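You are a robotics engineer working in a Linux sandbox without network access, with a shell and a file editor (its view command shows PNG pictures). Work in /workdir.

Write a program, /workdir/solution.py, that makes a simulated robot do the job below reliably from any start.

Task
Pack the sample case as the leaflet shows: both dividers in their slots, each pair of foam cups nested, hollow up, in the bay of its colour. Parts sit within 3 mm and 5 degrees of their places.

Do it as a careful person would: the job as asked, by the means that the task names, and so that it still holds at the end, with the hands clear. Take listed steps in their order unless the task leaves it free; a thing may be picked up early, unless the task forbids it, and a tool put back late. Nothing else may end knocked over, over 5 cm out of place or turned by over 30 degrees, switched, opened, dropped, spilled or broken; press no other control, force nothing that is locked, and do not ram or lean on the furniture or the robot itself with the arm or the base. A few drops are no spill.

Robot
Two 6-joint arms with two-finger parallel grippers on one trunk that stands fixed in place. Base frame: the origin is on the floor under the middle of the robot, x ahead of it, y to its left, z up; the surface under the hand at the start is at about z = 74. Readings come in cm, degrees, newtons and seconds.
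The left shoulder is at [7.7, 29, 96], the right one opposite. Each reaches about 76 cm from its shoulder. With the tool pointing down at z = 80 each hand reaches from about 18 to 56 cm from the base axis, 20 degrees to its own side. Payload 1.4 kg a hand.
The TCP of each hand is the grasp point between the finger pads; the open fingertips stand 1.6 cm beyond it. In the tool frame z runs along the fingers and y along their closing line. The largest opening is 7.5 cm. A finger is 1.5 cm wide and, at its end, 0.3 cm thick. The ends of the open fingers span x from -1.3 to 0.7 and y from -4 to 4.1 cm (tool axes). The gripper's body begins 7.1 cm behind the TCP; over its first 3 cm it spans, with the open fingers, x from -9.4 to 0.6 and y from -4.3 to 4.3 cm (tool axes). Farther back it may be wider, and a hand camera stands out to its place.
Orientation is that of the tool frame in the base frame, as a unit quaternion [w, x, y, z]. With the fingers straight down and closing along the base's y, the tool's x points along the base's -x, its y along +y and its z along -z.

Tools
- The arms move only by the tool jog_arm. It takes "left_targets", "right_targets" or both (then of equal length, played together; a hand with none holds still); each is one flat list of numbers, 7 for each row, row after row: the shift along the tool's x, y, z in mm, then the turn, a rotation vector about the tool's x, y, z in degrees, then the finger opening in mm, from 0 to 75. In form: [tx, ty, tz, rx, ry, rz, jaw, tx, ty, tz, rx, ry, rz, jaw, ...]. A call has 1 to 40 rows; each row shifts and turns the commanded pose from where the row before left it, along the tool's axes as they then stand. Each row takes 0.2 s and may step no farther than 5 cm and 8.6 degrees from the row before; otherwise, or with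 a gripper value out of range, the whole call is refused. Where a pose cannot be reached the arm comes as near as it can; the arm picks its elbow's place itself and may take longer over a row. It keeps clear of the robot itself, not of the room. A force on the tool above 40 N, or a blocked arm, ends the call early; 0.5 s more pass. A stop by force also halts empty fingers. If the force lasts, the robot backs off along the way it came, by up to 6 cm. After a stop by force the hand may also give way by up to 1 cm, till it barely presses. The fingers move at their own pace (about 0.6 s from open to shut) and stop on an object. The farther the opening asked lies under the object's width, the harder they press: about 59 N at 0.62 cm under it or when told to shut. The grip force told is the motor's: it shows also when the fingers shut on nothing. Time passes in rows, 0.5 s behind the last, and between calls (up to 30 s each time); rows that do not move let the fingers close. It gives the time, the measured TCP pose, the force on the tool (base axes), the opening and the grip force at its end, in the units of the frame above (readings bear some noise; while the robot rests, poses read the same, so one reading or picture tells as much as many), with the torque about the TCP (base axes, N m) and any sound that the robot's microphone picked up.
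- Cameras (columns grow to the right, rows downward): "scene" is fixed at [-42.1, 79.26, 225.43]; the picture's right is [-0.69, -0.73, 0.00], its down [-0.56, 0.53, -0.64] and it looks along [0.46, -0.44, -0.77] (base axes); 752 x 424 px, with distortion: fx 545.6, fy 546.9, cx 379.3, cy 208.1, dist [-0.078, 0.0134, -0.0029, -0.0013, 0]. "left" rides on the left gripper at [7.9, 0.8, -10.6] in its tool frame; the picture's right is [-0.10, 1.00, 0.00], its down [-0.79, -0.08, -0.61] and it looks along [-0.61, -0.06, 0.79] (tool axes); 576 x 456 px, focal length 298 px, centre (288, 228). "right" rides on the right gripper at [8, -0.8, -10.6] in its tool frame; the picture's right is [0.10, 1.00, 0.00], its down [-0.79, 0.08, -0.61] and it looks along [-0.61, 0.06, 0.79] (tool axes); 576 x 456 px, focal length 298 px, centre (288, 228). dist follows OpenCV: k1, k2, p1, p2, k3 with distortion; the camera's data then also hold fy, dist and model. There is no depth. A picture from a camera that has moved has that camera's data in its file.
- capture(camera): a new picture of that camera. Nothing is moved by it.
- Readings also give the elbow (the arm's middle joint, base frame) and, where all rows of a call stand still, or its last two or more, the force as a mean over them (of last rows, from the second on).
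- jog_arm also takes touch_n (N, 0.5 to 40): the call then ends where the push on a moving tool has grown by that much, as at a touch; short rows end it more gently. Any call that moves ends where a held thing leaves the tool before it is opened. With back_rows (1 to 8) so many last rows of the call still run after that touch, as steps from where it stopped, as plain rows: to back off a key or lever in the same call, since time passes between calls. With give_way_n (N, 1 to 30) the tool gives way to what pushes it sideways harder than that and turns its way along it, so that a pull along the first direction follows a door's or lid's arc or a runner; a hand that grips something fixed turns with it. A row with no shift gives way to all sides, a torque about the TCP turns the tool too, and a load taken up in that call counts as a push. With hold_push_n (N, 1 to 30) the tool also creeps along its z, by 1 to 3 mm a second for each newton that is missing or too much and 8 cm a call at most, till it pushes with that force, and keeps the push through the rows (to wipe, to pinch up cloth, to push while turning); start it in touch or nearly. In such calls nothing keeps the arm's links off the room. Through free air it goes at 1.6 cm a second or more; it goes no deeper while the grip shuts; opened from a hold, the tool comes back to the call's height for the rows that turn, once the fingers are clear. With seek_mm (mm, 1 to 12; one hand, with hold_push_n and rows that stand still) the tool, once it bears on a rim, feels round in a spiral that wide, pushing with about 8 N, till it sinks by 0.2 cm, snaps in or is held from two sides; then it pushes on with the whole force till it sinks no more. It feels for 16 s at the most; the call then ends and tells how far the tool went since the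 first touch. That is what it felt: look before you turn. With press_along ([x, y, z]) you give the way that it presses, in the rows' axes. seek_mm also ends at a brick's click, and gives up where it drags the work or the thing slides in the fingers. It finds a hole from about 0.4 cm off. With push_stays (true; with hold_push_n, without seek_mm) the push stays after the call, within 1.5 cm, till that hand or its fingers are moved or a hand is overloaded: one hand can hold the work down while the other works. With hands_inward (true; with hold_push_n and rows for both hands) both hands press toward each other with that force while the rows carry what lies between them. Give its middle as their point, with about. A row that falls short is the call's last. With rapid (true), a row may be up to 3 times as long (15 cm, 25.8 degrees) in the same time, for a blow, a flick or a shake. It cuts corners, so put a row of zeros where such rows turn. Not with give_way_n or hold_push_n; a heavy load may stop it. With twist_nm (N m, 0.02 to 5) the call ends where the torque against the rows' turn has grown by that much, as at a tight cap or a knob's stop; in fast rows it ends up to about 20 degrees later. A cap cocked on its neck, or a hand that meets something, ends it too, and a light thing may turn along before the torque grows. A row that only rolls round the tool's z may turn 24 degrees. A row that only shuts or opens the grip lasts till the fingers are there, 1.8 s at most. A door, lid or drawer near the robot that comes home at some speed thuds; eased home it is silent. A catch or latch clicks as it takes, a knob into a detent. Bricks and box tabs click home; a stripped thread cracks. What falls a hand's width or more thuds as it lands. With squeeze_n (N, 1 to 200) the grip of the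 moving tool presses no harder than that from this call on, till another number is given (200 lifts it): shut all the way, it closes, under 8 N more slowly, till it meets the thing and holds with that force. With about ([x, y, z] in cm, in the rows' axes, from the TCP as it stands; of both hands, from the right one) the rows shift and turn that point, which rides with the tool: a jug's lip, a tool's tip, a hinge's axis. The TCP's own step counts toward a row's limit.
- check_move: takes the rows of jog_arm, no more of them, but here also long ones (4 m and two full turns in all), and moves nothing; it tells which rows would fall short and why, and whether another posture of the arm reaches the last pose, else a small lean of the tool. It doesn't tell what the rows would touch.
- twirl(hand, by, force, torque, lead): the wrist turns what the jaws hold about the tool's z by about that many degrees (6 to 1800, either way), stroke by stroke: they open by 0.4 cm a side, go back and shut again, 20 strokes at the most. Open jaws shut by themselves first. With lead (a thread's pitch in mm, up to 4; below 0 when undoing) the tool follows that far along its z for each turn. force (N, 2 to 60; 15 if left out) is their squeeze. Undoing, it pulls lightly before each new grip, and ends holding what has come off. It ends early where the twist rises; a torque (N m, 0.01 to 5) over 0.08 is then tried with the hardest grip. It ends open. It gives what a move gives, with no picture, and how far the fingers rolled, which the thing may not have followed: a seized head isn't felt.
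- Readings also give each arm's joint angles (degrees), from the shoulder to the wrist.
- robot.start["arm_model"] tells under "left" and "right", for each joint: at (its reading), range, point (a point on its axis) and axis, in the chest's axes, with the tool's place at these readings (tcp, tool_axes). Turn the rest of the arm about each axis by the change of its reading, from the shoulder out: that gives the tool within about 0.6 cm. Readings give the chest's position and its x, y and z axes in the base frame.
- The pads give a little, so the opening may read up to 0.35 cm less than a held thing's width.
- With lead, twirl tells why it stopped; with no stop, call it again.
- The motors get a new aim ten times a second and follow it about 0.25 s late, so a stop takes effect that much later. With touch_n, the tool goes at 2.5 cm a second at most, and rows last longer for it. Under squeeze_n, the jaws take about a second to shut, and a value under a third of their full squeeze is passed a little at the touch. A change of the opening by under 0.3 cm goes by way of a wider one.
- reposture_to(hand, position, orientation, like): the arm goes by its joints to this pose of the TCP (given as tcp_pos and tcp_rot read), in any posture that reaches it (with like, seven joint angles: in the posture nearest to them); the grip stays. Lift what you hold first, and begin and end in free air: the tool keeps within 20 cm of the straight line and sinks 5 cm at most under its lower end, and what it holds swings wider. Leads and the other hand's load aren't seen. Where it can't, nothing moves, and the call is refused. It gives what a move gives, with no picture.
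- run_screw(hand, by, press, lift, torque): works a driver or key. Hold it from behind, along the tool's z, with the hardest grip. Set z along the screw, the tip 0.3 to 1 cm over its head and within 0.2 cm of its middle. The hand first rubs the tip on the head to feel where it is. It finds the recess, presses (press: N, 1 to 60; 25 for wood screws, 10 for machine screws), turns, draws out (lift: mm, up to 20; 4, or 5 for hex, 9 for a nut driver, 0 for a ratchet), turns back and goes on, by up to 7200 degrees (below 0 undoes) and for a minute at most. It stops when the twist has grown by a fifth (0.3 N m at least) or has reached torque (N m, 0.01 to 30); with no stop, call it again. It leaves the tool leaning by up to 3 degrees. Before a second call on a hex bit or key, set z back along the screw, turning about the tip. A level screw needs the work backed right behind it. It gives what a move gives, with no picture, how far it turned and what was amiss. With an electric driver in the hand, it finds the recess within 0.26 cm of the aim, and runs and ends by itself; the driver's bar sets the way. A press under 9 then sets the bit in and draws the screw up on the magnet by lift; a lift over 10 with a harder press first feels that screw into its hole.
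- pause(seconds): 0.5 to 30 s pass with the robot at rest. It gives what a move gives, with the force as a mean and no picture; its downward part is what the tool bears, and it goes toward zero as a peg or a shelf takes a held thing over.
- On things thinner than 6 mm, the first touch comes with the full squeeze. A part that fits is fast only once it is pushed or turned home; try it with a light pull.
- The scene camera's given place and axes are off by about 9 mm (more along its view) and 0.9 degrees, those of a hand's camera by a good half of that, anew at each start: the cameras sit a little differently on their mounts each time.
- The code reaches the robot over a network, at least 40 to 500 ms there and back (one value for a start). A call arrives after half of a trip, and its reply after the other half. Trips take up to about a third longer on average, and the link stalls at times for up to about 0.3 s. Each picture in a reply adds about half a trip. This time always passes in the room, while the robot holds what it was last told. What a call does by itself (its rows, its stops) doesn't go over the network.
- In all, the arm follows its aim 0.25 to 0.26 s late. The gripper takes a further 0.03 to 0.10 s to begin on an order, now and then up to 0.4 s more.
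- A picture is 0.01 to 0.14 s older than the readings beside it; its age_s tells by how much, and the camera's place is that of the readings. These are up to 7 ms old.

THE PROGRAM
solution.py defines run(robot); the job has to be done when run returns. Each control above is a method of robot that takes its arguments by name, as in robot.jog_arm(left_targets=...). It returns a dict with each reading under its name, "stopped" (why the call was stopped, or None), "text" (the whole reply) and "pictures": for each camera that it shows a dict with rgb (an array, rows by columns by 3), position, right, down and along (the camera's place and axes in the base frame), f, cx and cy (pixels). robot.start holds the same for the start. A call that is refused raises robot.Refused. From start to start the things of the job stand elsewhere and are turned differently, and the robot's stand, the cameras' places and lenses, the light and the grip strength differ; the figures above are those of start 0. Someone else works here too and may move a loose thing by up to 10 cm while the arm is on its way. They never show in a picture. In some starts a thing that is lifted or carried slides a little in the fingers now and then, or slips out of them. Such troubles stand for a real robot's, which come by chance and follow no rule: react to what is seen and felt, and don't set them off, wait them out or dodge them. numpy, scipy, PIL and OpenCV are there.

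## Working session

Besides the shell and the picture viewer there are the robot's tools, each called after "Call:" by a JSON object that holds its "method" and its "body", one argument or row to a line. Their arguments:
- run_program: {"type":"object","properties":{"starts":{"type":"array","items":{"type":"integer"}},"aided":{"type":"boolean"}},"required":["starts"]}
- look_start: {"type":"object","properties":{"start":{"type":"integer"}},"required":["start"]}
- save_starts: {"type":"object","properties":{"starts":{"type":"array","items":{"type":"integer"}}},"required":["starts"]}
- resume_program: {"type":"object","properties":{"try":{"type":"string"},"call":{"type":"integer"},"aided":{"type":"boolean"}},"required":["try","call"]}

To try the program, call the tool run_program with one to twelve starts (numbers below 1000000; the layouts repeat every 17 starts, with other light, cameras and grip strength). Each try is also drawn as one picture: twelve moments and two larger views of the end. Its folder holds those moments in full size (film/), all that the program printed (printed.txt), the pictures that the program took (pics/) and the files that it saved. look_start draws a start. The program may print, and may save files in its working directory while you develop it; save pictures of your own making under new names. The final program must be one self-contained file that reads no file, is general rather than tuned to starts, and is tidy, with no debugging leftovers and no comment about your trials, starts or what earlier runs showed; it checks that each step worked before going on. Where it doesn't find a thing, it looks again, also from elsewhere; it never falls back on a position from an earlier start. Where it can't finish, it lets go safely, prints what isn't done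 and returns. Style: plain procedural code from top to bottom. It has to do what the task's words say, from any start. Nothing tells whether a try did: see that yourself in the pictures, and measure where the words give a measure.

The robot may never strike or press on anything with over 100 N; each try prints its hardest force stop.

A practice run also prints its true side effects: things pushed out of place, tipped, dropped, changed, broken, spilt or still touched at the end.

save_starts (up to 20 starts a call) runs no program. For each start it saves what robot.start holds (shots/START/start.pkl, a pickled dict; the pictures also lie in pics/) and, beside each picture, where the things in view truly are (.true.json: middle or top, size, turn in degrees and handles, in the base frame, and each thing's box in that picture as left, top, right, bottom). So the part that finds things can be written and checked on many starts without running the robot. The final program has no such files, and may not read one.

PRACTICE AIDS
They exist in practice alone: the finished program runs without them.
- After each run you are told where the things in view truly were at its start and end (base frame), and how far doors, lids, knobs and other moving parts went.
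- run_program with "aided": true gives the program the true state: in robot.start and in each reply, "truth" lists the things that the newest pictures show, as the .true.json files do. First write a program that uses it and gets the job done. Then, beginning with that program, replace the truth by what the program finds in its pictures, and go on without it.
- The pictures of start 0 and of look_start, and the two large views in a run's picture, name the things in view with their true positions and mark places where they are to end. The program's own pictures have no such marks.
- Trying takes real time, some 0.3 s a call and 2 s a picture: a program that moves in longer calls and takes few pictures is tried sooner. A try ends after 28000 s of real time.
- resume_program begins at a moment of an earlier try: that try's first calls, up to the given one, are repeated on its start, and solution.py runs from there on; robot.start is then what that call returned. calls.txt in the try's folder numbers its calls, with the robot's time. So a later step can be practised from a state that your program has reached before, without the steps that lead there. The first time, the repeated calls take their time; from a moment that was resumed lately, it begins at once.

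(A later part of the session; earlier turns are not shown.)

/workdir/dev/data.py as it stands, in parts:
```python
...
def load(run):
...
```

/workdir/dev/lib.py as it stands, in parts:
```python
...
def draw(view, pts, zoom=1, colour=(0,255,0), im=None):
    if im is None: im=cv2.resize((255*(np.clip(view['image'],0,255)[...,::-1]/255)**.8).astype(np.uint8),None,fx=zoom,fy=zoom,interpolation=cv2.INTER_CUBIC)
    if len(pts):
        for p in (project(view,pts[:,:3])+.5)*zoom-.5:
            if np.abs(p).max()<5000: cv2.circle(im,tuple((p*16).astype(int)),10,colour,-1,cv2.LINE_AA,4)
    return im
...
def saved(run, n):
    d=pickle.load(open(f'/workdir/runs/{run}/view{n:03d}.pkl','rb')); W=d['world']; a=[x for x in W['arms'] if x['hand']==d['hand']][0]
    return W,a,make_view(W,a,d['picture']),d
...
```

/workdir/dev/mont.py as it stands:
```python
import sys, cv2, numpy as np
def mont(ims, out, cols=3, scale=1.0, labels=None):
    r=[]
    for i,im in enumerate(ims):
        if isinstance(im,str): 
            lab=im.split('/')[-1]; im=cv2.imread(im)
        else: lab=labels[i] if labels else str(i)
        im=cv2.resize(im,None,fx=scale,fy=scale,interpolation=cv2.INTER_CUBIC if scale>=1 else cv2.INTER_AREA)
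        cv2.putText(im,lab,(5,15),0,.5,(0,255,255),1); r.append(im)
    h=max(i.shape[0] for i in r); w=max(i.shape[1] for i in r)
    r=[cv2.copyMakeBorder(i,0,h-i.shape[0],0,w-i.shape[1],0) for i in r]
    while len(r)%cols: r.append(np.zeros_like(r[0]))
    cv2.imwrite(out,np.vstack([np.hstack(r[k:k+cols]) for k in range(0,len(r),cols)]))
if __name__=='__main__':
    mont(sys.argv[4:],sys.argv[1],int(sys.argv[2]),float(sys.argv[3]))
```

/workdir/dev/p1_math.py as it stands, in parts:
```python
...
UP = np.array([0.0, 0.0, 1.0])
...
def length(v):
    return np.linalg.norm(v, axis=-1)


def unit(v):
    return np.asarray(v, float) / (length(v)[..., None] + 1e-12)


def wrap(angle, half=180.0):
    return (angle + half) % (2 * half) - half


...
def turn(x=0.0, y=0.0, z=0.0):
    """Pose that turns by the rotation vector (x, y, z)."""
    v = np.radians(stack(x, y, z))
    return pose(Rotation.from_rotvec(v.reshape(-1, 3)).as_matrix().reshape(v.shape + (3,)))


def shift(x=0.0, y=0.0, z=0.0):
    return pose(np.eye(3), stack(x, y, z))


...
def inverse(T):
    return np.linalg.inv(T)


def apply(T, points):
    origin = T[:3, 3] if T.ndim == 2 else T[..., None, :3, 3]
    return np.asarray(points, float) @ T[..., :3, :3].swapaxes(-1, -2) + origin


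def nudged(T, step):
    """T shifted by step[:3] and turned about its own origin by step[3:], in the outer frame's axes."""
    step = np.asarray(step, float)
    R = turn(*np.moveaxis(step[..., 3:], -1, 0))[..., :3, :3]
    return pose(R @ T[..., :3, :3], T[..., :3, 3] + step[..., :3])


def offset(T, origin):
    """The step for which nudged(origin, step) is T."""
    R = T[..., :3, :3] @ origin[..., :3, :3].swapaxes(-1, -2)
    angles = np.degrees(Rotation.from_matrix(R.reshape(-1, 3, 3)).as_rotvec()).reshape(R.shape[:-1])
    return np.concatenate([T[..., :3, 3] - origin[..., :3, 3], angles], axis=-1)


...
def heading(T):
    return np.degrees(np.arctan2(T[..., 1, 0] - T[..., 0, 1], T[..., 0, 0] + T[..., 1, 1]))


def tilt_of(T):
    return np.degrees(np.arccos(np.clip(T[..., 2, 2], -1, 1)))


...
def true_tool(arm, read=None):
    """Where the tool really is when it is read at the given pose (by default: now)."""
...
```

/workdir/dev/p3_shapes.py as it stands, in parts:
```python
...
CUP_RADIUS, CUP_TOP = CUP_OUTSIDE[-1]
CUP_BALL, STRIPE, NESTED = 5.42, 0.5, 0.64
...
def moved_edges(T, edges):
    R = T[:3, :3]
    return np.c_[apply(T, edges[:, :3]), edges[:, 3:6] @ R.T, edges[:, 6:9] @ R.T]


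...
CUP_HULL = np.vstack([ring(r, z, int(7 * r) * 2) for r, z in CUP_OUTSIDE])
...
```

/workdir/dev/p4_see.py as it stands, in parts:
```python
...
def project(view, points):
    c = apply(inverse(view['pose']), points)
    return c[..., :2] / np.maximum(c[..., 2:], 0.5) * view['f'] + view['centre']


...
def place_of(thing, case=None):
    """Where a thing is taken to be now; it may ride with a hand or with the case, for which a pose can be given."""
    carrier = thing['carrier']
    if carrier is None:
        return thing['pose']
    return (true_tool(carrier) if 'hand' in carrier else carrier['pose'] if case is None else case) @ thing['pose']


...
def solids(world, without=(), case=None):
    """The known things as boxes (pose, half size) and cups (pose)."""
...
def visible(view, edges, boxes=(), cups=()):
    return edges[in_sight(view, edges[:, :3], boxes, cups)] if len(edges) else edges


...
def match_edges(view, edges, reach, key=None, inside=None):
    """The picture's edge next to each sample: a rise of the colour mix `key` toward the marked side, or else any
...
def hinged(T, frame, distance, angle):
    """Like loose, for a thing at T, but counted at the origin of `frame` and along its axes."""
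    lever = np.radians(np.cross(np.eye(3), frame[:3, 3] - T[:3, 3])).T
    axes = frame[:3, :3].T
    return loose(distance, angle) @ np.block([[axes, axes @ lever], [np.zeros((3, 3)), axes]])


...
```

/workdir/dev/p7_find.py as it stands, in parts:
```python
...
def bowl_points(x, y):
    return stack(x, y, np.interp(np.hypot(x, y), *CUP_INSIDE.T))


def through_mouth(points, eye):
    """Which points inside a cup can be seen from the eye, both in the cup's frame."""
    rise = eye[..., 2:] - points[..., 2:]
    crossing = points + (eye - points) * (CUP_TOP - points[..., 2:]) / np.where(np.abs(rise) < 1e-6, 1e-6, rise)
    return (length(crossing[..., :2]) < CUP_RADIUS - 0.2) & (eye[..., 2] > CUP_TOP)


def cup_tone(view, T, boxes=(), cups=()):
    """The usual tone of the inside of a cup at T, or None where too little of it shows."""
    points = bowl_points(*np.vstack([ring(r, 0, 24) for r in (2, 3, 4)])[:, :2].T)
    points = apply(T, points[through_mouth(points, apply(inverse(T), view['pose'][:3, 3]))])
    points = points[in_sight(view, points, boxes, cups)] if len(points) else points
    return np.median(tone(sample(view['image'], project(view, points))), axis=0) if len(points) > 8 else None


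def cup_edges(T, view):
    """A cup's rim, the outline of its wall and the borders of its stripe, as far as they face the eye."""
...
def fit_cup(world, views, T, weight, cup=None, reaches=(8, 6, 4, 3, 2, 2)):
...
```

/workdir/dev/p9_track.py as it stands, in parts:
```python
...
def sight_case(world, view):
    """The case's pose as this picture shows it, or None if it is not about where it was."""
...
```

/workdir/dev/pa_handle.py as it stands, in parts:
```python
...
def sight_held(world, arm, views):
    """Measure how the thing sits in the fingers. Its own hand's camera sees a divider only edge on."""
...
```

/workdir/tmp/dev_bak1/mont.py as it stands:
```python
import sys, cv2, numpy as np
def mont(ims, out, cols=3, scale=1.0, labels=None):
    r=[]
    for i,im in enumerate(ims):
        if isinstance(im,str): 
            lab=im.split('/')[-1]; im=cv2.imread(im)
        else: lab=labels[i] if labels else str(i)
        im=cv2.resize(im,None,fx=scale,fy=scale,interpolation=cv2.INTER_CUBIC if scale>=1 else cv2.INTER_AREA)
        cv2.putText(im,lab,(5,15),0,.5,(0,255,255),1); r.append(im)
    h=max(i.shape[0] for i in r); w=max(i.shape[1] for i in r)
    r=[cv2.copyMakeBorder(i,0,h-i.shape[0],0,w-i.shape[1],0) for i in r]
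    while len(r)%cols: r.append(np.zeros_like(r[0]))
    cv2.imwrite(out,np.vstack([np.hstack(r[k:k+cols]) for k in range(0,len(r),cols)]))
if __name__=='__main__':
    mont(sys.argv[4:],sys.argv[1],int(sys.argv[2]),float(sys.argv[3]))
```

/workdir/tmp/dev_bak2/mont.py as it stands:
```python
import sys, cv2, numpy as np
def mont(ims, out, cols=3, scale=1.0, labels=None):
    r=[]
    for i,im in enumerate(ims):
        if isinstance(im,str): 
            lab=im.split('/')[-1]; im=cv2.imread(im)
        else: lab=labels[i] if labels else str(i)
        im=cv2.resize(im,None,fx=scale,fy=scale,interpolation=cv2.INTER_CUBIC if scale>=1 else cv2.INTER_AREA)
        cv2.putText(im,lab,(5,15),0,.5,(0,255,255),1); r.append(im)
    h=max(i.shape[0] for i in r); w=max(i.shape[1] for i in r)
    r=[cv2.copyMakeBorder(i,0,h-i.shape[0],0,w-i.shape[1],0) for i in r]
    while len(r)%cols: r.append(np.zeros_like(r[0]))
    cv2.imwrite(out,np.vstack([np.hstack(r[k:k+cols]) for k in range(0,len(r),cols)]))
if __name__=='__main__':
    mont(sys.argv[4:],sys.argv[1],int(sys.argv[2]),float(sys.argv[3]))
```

View /workdir/tmp/m.png

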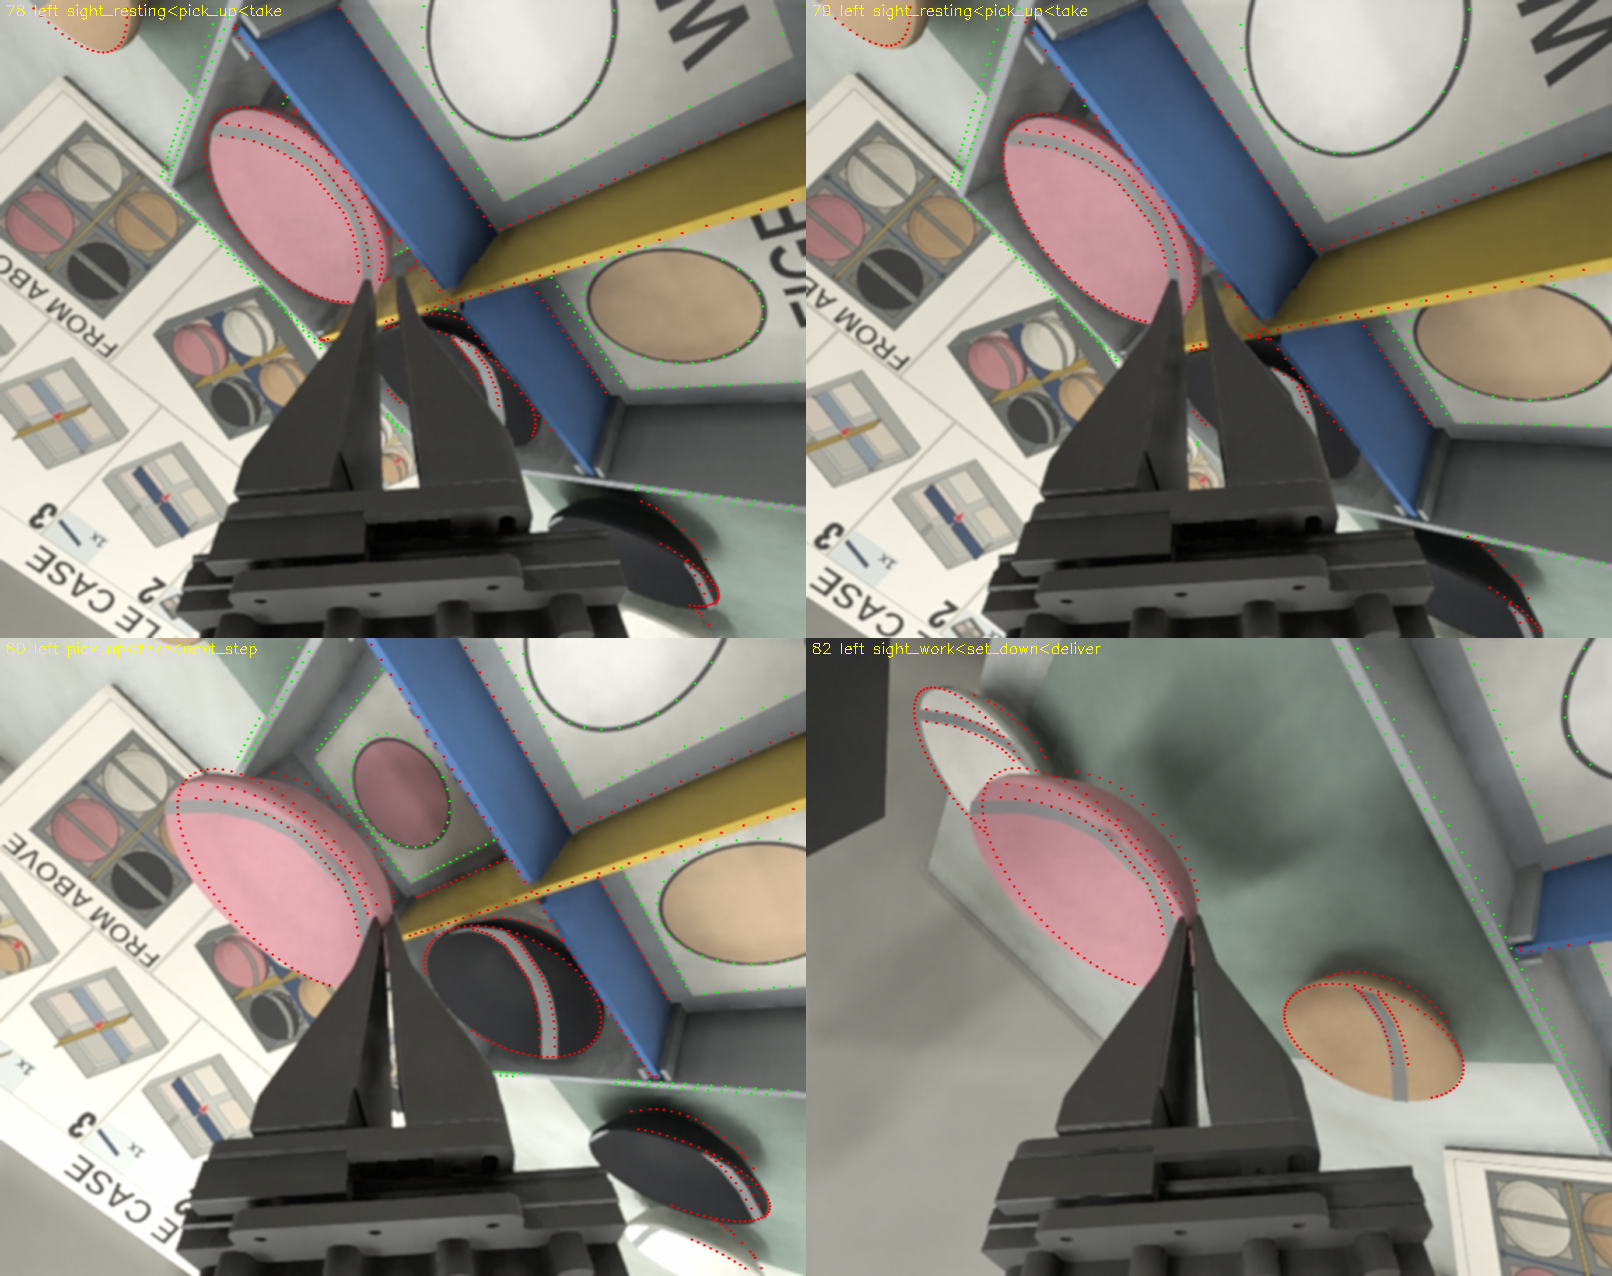

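```bash
cd /workdir/dev; cat > t37.py <<'E'
# held fits: show met (green) / unmet (red) samples
from lib import *
def held_fit(W,a,v):
    fits=[]
    g=globals(); old=g['fit_thing']
    def rec(*x,**k):
        f=old(*x,**k); fits.append(f); return f
    g['fit_thing']=rec
    try: sight_held(W,a,[v])
    except Trouble: pass
    g['fit_thing']=old
    return max(fits,key=lambda f:f['share']*f['count'])
if __name__=='__main__':
  ims=[];labs=[]
  for arg in sys.argv[1:]:
    run,n=arg.split(':'); n=int(n)
    W,a,v,d=saved('017_start'+run if len(run)<4 else run,n); t=a['thing']
    if t is None: print('nothing held',arg); continue
    if 'sight_work' in d['who']:
        c=sight_case(W,v)
        if c is not None: W['case']['pose']=c
    fit=held_fit(W,a,v); T=fit['pose']
    uv=project(v,apply(T,CUP_HULL)); c=(uv.min(0)+uv.max(0))/2; h=(uv.max(0)-uv.min(0)).max()/2+12
    z=300/h; vv=dict(v,image=255*(np.clip(v['image'],0,255)/255)**(.6 if t['bay']==0 else 1))
    bx,cu=solids(W,[t]); cu=[o for o in cu if length(o[:3,3]-T[:3,3])>5]
    im=draw(vv,[],z); ins=cup_tone(v,T,bx,cu)
    for k,e in enumerate(cup_edges(T,v)):
        e=visible(v,e,bx,cu)
        if len(e):
            m,nn,f=match_edges(v,e,2,None,None if k==1 else ins); ok=f&(np.abs(m)<0.8)
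            draw(vv,e[ok],z,(0,255,0),im); draw(vv,e[~ok&f],z,(0,0,255),im); draw(vv,e[~f],z,(255,0,0),im)
    ims.append(cv2.getRectSubPix(im,(600,600),tuple(c*z))); labs.append('%s %.2f %d'%(arg,fit['share'],fit['count']))
  mont(ims,'../tmp/m.png',3,1,labs)
E
python3 t37.py 7:64 7:80 20:73 27:57 0:135 2:125
```

```text
   case [ 0.05 -0.02 -0.    0.04  0.02 -0.03] 236 0.86 0.8 1
   held black [ 0.04  0.04 -0.    0.11 -0.13  0.13] 71 0.66 False 63 width 0.22Traceback (most recent call last):
  File "/workdir/dev/t37.py", line 22, in <module>
    fit=held_fit(W,a,v); T=fit['pose']
  File "/workdir/dev/t37.py", line 12, in held_fit
    return max(fits,key=lambda f:f['share']*f['count'])
ValueError: max() iterable argument is empty
```

View /workdir/tmp/m.png

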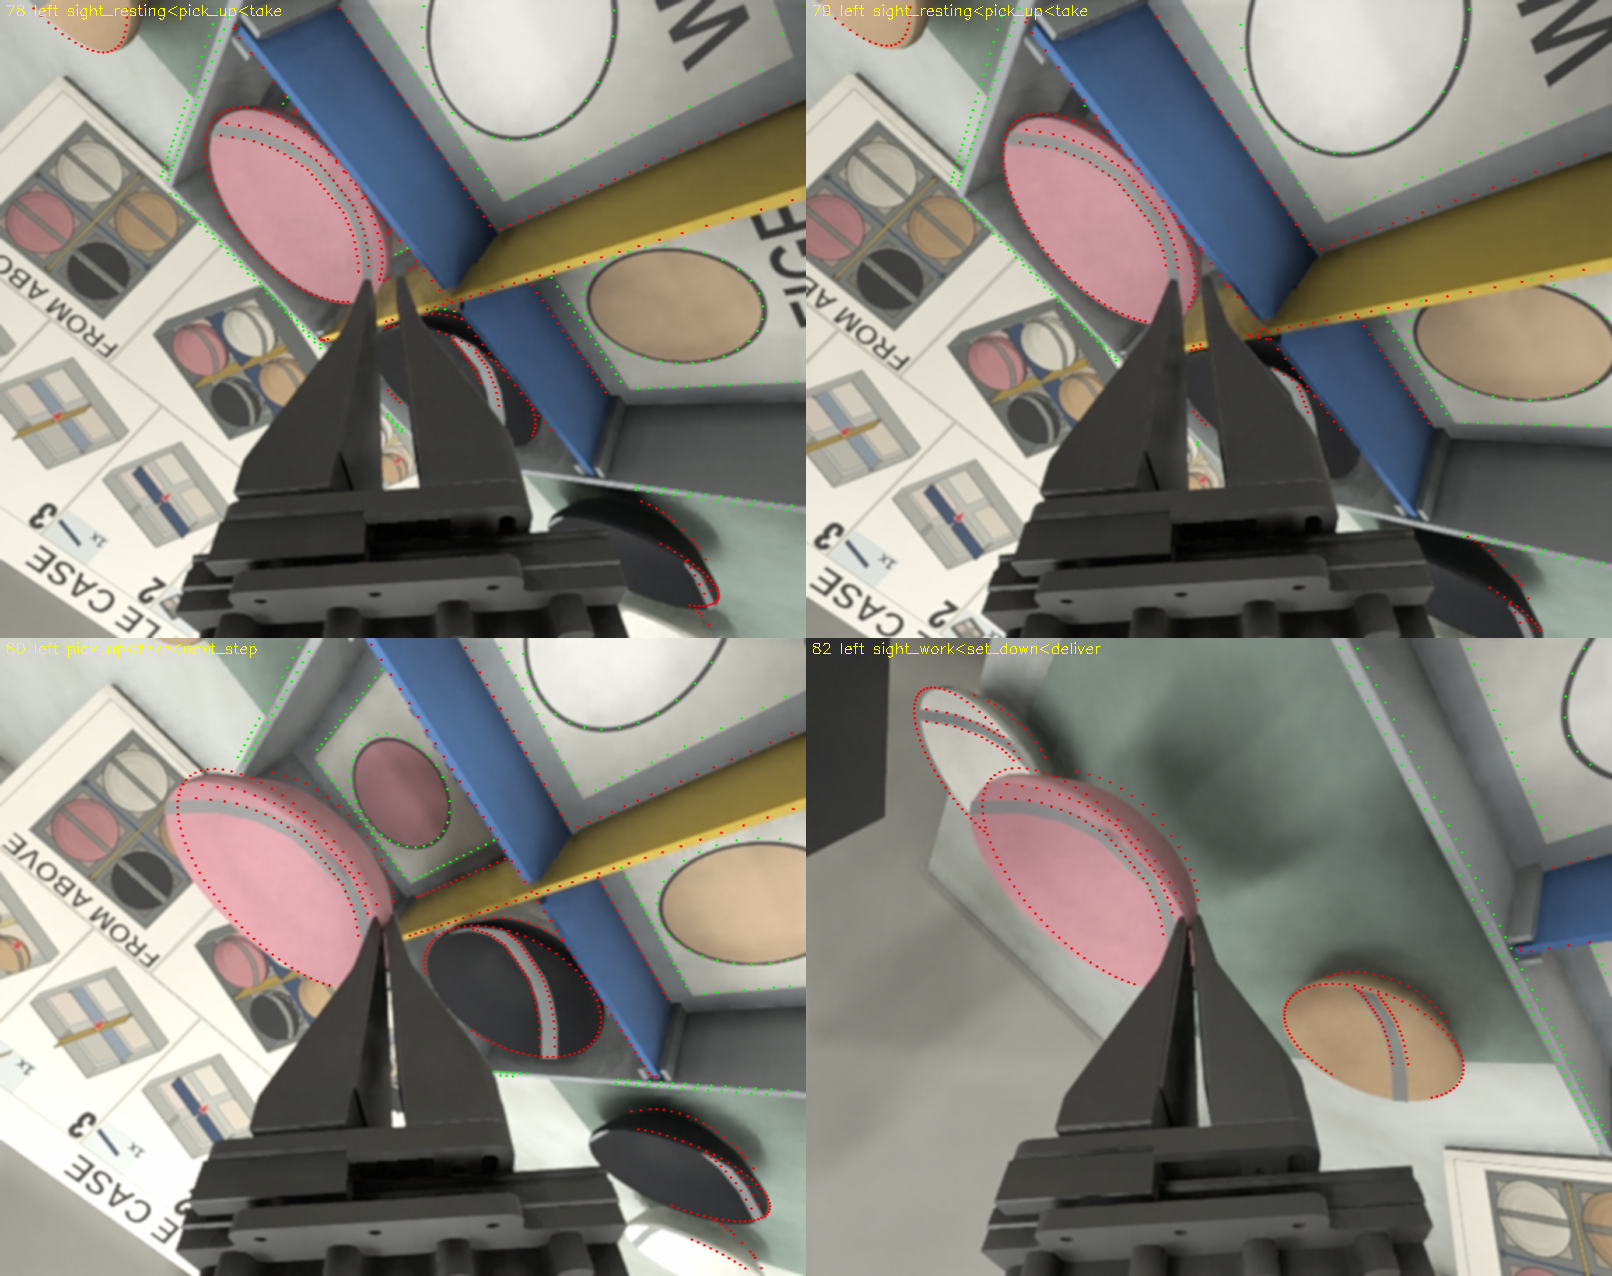

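```bash
cd /workdir/dev; sed -i "s/g=globals(); old/import lib; g=lib.__dict__; old/" t37.py; python3 t37.py 7:64 7:80 20:73 27:57 0:135 2:125
```

```text
   case [ 0.05 -0.02 -0.    0.04  0.02 -0.03] 236 0.86 0.8 1
   held black [ 0.04  0.04 -0.    0.11 -0.13  0.13] 71 0.66 False 63 width 0.22
   held pink [ 0.44  0.01  0.35  3.33 -1.29 -6.52] 85 0.65 False 63 width 0.19
   held pink [ 0.13 -0.03  0.34 -3.16 -2.7   1.86] 79 0.58 False 63 width 0.2
   held black [ 0.14 -0.04  0.46  3.65 -2.76 -3.25] 64 0.52 False 63 width 0.2
   held black [ 0.13 -0.19  0.33 -6.86 -1.85  2.74] 52 0.43 False 63 width 0.21
   held white [ 0.27  0.09  0.44  4.84 -1.71 -3.  ] 89 0.63 False 63 width 0.21
```

View /workdir/tmp/m.png

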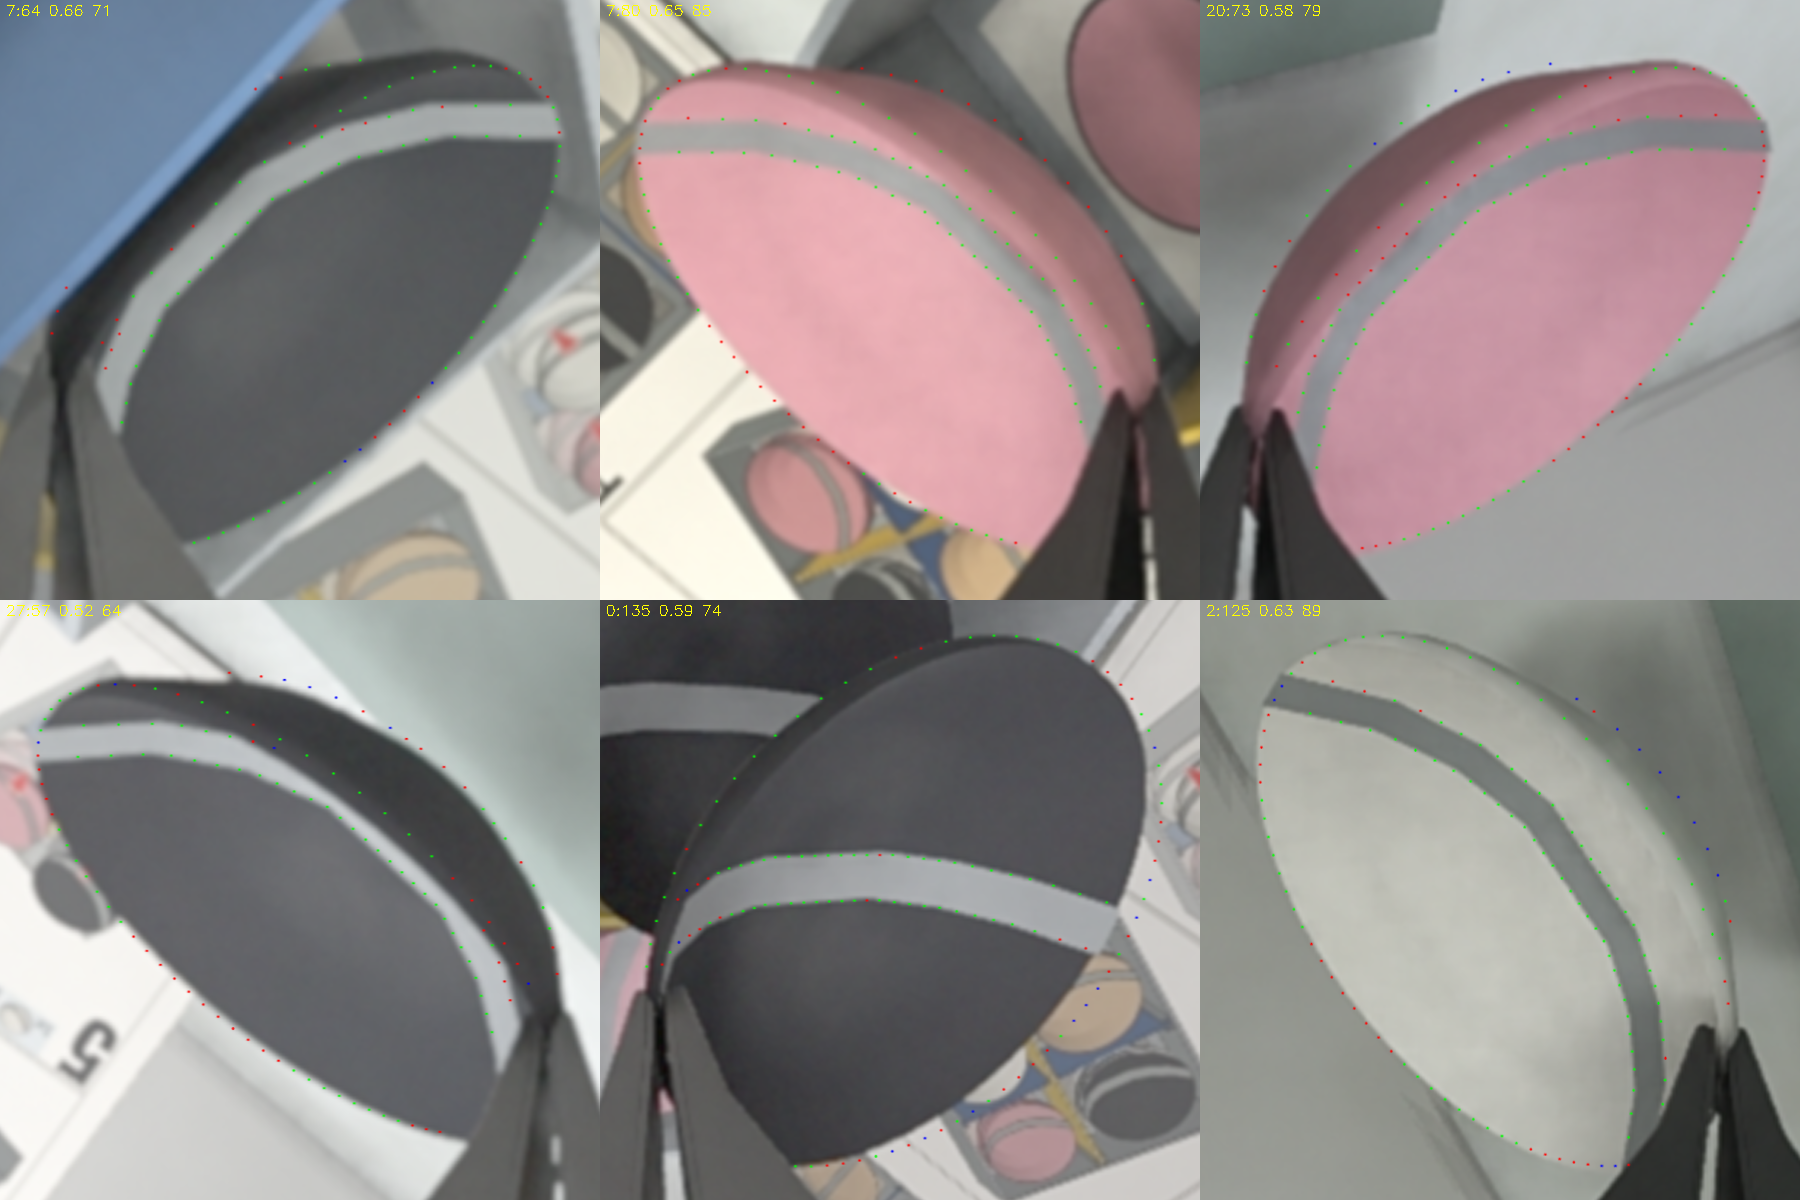

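```bash
cd /workdir/dev; cat > t38.py <<'E'
# collect cup views (held / resting / inspect) with truth -> ../tmp/cupset.pkl
from lib import *
import re,os
out=[]
for run in sorted(os.listdir('../runs')):
    if run[:3] not in ('015','016','017'): continue
    seen=0
    for f in sorted(glob.glob(f'../runs/{run}/view*.pkl')):
        n=int(f[-7:-4]); d=pickle.load(open(f,'rb')); W=d['world']; a=[x for x in W['arms'] if x['hand']==d['hand']][0]
        if not d['truth']: continue
        if a['thing'] is not None and a['thing']['kind']=='cup' and (d['who'].startswith('pick_up') or d['who'].startswith('sight_work')):
            out.append((run,n,'held',d['who'].split('<')[0]))
print(len(out)); pickle.dump(out,open('../tmp/cupset.pkl','wb'))
import collections; print(collections.Counter((o[0],o[3]) for o in out))
d=pickle.load(open('../runs/017_start7/view080.pkl','rb')); print(d['truth'])
E
python3 t38.py
```

```text
314
Counter({('017_start0', 'sight_work'): 80, ('015_start2', 'sight_work'): 77, ('017_start20', 'sight_work'): 40, ('017_start2', 'sight_work'): 25, ('017_start0', 'pick_up'): 22, ('015_start2', 'pick_up'): 19, ('017_start7', 'sight_work'): 19, ('017_start20', 'pick_up'): 10, ('017_start27', 'sight_work'): 10, ('017_start2', 'pick_up'): 8, ('017_start7', 'pick_up'): 3, ('017_start27', 'pick_up'): 1})
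[{'name': 'slotted divider', 'centre': [41.0, 5.5, 77.4], 'size': [22.5, 0.3, 4.4], 'yaw': -90.0, 'tilt': 0, 'foot_top_z': [75.2, 79.6]}, {'name': 'slotted divider', 'centre': [41.0, 5.5, 77.4], 'size': [22.5, 0.3, 4.4], 'yaw': 0.0, 'tilt': 0, 'foot_top_z': [75.2, 79.6]}, {'name': 'foam cup', 'centre': [45.2, 29.0, 76.6], 'size': [10.0, 10.0, 3.6], 'yaw': -37.0, 'tilt': 0, 'foot_top_z': [74.8, 78.4]}, {'name': 'foam cup', 'centre': [46.8, 11.4, 77.0], 'size': [10.0, 10.0, 3.6], 'yaw': -91.0, 'tilt': 0, 'foot_top_z': [75.2, 78.8]}, {'name': 'foam cup', 'centre': [47.2, -0.5, 83.3], 'size': [10.0, 10.0, 3.6], 'yaw': 95.0, 'tilt': 5, 'foot_top_z': [81.0, 85.6]}, {'name': 'foam cup', 'centre': [28.7, 40.7, 76.6], 'size': [10.0, 10.0, 3.6], 'yaw': 141.0, 'tilt': 0, 'foot_top_z': [74.8, 78.4]}, {'name': 'foam cup', 'centre': [47.2, -15.4, 76.6], 'size': [10.0, 10.0, 3.6], 'yaw': -1.0, 'tilt': 0, 'foot_top_z': [74.8, 78.4]}, {'name': 'foam cup', 'centre': [30.0, 25.5, 76.6], 'size': [10.0, 10.0, 3.6], 'yaw': 84.0, 'tilt': 0, 'foot_top_z': [74.8, 78.4]}, {'name': 'foam cup', 'centre': [48.7, 43.2, 76.6], 'size': [10.0, 10.0, 3.6], 'yaw': 9.0, 'tilt': 0, 'foot_top_z': [74.8, 78.4]}, {'name': 'foam cup', 'centre': [22.4, -27.5, 76.6], 'size': [10.0, 10.0, 3.6], 'yaw': -173.0, 'tilt': 0, 'foot_top_z': [74.8, 78.4]}, {'name': 'sample case', 'centre': [41.0, 5.5, 77.3], 'size': [23.6, 23.6, 5.0], 'yaw': -90.0, 'tilt': 0, 'foot_top_z': [74.8, 79.8]}, {'name': 'sample case board', 'centre': [37.0, 5.5, 75.1], 'size': [86.0, 32.0, 2.2], 'yaw': -90.0, 'tilt': 0, 'foot_top_z': [74.0, 76.2]}, {'name': 'sample case leaflet', 'centre': [70.0, 3.7, 87.3], 'size': [42.0, 19.3, 26.5], 'yaw': -79.0, 'tilt': 0, 'foot_top_z': [74.0, 100.5]}]
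```

```bash
cd /workdir/dev; cat > t39.py <<'E'
# evaluate held-cup fit variants vs truth
import lib
from lib import *
import os
G=lib.__dict__
def edges_var(T, view):
    eye = apply(inverse(T), view['pose'][:3, 3])
    uv = project(view, apply(T, CUP_HULL))
    hull = CUP_HULL[cv2.convexHull(uv.astype(np.float32), returnPoints=False)[:, 0]]
    ahead = np.roll(hull, -1, 0) - hull
    long = length(ahead) > 0.9
    points = np.vstack([hull, hull[long] + ahead[long] / 2])
    outline = np.c_[points, unit(np.vstack([np.cross(UP, hull), ahead[long]])), 2.3 * UP - points]
    on_rim = points[:, 2] > CUP_TOP - 0.01
    stripe = []
    for side in (-1, 1):
        line = bowl_points(np.arange(-4.65, 4.7, 0.3), side * STRIPE)
        rows = np.c_[line, unit(np.gradient(line, axis=0)), np.tile([0, side, 0], (len(line), 1))]
        stripe.append(rows[through_mouth(line, eye)])
    return [moved_edges(T, edges) for edges in (outline[on_rim], outline[~on_rim], np.vstack(stripe))]
variants={'new':G['cup_edges'],'old':edges_var}
def evaluate(names,step=1):
    S=pickle.load(open('../tmp/cupset.pkl','rb'))[::step]; rng=np.random.default_rng(1); R={k:[] for k in names}
    G['log']=lambda *a:None
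    for run,n,_,who in S:
        W,a,v,d=saved(run,n); t=a['thing']
        for x in W['things']: x.setdefault('packed',False)
        cs=[x for x in d['truth'] if x['name']=='sample case']; c=sight_case(W,v) if who=='sight_work' and cs else None
        if c is not None: W['case']['pose']=c
        cups=[x for x in d['truth'] if x['name']=='foam cup']
        if not cups: continue
        tr=min(cups,key=lambda x:length(np.array(x['centre'])-74.8*UP-apply(place_of(t),1.8*UP)))
        p0=t['pose'].copy()
        if who=='sight_work': p0=shift(0,0,1.1)@nudged(np.eye(4),rng.normal(size=6)*[.1,.02,.1,1.5,1.5,1.5])@shift(0,0,-1.1)@p0
        for k in names:
            G['cup_edges']=variants[k]; t['pose']=p0.copy(); fits=[]; old=G['fit_thing']
            def rec(*x,**kw):
                f=old(*x,**kw); fits.append(f); return f
            G['fit_thing']=rec
            try: sight_held(W,a,[v]); ok=1
            except Trouble: ok=0
            G['fit_thing']=old
            if not fits: continue
            f=max(fits,key=lambda f:(f['good']+.01)*f['share']*f['count']); T=f['pose']
            e=np.full(3,np.nan) if c is None else apply(inverse(c),apply(T,1.8*UP))-(np.array(tr['centre'])-[*cs[0]['centre'][:2],74.8])@turn(z=wrap(cs[0]['yaw'],45))[:3,:3]
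            R[k].append([ok,f['share'],f['count'],len(fits),tilt_of(T)-tr['tilt'],wrap(heading(T)-tr['yaw'],90),*e,t['bay'],int(run[:3]),int(run[9:]),n])
    for k in names:
        r=np.array(R[k]); g=r[:,0]>0
        print(k,'n',len(r),'fail',(~g).sum(),'share pct',np.percentile(r[:,1],[1,5,25,50]),'fits',r[:,3].mean().round(1))
        print('   rms tilt,yaw,x,y,z',np.sqrt(np.nanmean(r[g,4:9]**2,0)),'95%',np.nanpercentile(np.abs(r[g,4:9]),95,axis=0),'max',np.nanmax(np.abs(r[g,4:9]),0),'mean',np.nanmean(r[g,4:9],0))
        print('   low',[('%d:%d:%d'%tuple(x[-3:]),round(x[1],2)) for x in r[np.argsort(r[:,1])[:8]]])
    return R
if __name__=='__main__': pickle.dump(evaluate(sys.argv[2:],int(sys.argv[1])),open('../tmp/ev_%s.pkl'%sys.argv[2],'wb'))
E
export OMP_NUM_THREADS=1; (time python3 t39.py 1 new) > ../tmp/o1.txt 2>&1 & (time python3 t39.py 1 old) > ../tmp/o2.txt 2>&1; wait; cat ../tmp/o1.txt ../tmp/o2.txt
```

```text
new n 314 fail 37 share pct [0.46 0.6  0.85 0.9 ] fits 8.9
   rms tilt,yaw,x,y,z [0.54 0.6  0.08 0.08 0.07] 95% [0.67 1.18 0.18 0.13 0.1 ] max [4.18 2.42 0.25 0.43 0.66] mean [ 0.07 -0.24 -0.02 -0.02 -0.01]
   low [('17:27:61', np.float64(0.34)), ('17:27:75', np.float64(0.37)), ('17:7:84', np.float64(0.44)), ('17:20:143', np.float64(0.45)), ('17:20:141', np.float64(0.49)), ('17:2:114', np.float64(0.51)), ('15:2:244', np.float64(0.52)), ('17:27:57', np.float64(0.52))]

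real	4m21.584s
user	3m32.682s
sys	0m0.672s
old n 314 fail 5 share pct [0.65 0.79 0.89 0.93] fits 2.5
   rms tilt,yaw,x,y,z [0.68 0.53 0.08 0.1  0.09] 95% [0.93 1.   0.16 0.21 0.14] max [3.59 1.63 0.34 0.6  0.66] mean [ 0.06 -0.22  0.01 -0.03 -0.04]
   low [('17:27:61', np.float64(0.42)), ('17:27:75', np.float64(0.47)), ('17:27:63', np.float64(0.53)), ('17:0:135', np.float64(0.65)), ('17:27:65', np.float64(0.69)), ('17:7:64', np.float64(0.74)), ('17:0:245', np.float64(0.74)), ('17:0:233', np.float64(0.75))]

real	1m59.646s
user	1m33.106s
sys	0m0.306s
```

```bash
cd /workdir/dev; cat > t40.py <<'E'
import sys,lib,t39
lib.cup_edges=t39.variants[sys.argv.pop(1)]
exec(open('t37.py').read())
E
python3 t40.py old 27:57 27:61 27:75 0:135 7:80 20:73; grep -n "held\|resting\|at grip" ../runs/017_start27/log.txt | sed -n 22,32p
```

```text
   held black [-0.1  -0.03  0.1   2.61 -0.21 -2.01] 74 0.8 True 2 width 0.2
   case [ 0.01 -0.08 -0.    0.45 -0.02  0.14] 199 0.92 0.86 1
   held black [-0.14 -0.04  0.21  3.78 -1.61  1.9 ] 29 0.28 False 63 width 0.21
   case [ 0.06 -0.09  0.02  0.43 -0.04  0.09] 199 0.89 0.81 1
   held black [-0.17  0.18  0.21  5.1  -0.98  2.35] 42 0.39 False 63 width 0.21
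   held black [ 0.11 -0.17 -0.02 -3.08 -1.34  2.72] 39 0.35 False 63 width 0.21
   held pink [ 0.28 -0.01  0.03  2.01  0.65 -5.88] 98 0.92 True 1 width 0.19
   held pink [-0.1   0.01 -0.04 -1.76 -0.12  0.82] 94 0.94 True 1 width 0.2
131:   held yellow [-0.04  0.02 -0.01  0.11 -0.04  0.  ] 141 0.88 True 1 width 0.28
137:   held yellow [-0.01 -0.   -0.03 -0.36  0.08  0.08] 138 0.86 True 1 width 0.28
143:   held yellow [-0.02  0.01  0.02 -0.06 -0.05 -0.04] 130 0.84 True 1 width 0.28
149:   held yellow [ 0.06  0.   -0.02  0.05 -0.22 -0.06] 121 0.9 True 1 width 0.28
155:   held yellow [-0.03  0.03 -0.    0.08  0.09 -0.01] 97 0.9 True 1 width 0.25
161:[view 55] left sight_resting<pick_up<take
162:   resting black [ 0.09 -0.14 -0.11  0.21  0.26 -0.86] 114 0.73 True
163:[view 56] left sight_resting<pick_up<take
164:   resting black [ 0.   -0.09  0.04 -0.04 -0.16 -0.17] 100 0.72 True
165:   at grip [ 0.   -0.03  0.01  0.02  0.03  0.1 ] 0.2
167:   held black [ 0.14 -0.04  0.46  3.65 -2.76 -3.25] 64 0.52 False 63 width 0.2
```

View /workdir/tmp/m.png

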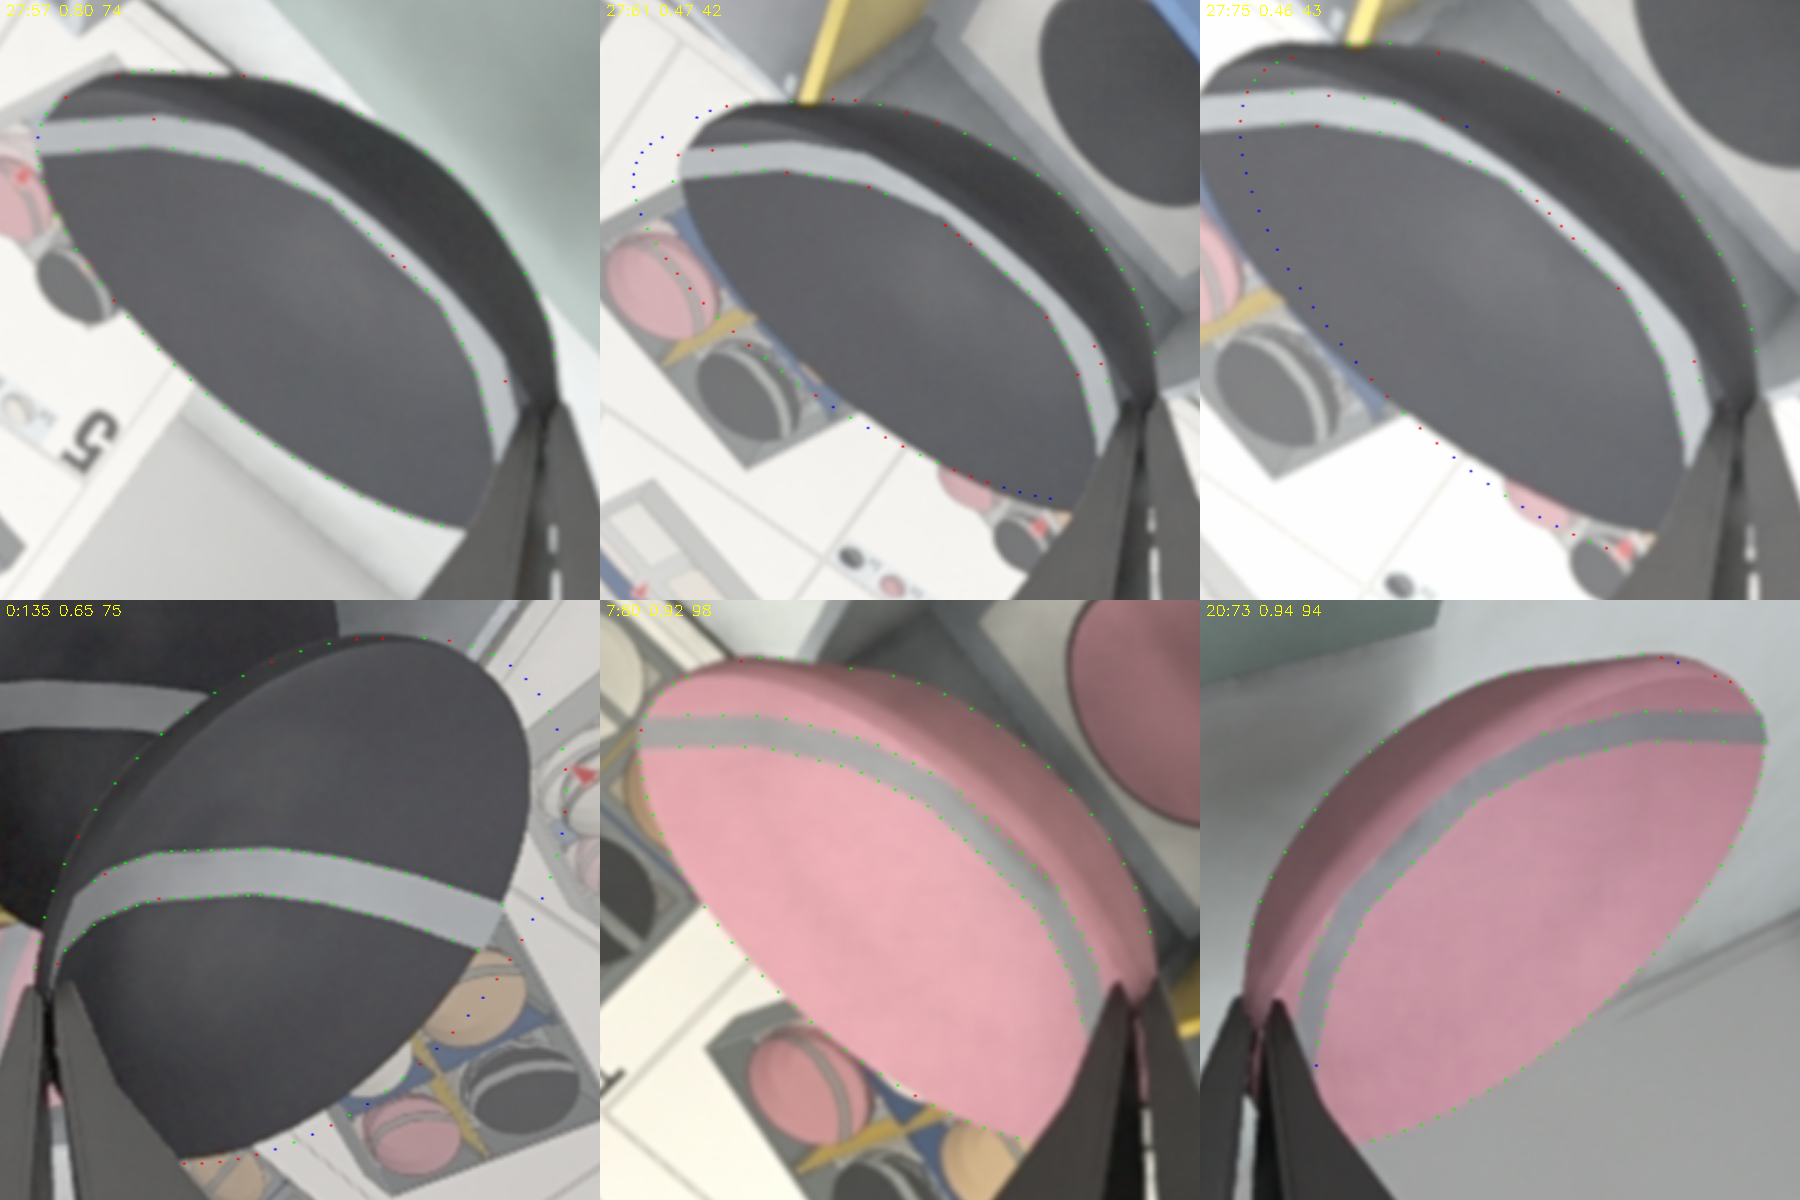

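```bash
cd /workdir/dev; cat > t41.py <<'E'
import sys,lib,t39
lib.cup_edges=t39.variants['old']
from lib import *
run,n=sys.argv[1].split(':')
W,a,v,d=saved('017_start'+run,int(n)); t=a['thing']
pads=true_tool(a)@shift(0,0,1.1); T0=place_of(t); ims=[];labs=[]
R=(8,6,4,3,2,2)
for k in range(0,6):
    T=fit_cup(W,[v],T0,hinged(T0,pads,[.5,.2,.3],[4,5,4]),t,R[:k])['pose'] if k else T0
    uv=project(v,apply(T0,CUP_HULL)); c=(uv.min(0)+uv.max(0))/2; h=(uv.max(0)-uv.min(0)).max()/2+22
    z=300/h; vv=dict(v,image=255*(np.clip(v['image'],0,255)/255)**.6)
    bx,cu=solids(W,[t]); cu=[o for o in cu if length(o[:3,3]-T[:3,3])>5]
    im=draw(vv,[],z); ins=cup_tone(v,T,bx,cu); print(ins)
    for j,e in enumerate(cup_edges(T,v)):
        e=visible(v,e,bx,cu)
        if len(e):
            m,nn,f=match_edges(v,e,R[k],None,None if j==1 else ins); p=project(v,e[:,:3])
            for pp,q in zip(p[f],(p+m[:,None]*nn)[f]): cv2.line(im,tuple(((pp+.5)*z).astype(int)),tuple(((q+.5)*z).astype(int)),(0,0,255),1)
            draw(vv,e,z,(0,255,0),im)
    ims.append(cv2.getRectSubPix(im,(600,600),tuple(c*z))); labs.append(str(hinged(T,pads,1,1)@offset(T,T0)))
mont(ims,'../tmp/m.png',3,1,labs)
E
python3 t41.py 27:61
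```

```text
[ 2.06 -0.02 -0.06]
[ 2.05 -0.02 -0.06]
[ 2.05 -0.02 -0.06]
[ 2.05 -0.02 -0.06]
[ 2.05 -0.02 -0.06]
[ 2.05 -0.02 -0.06]
```

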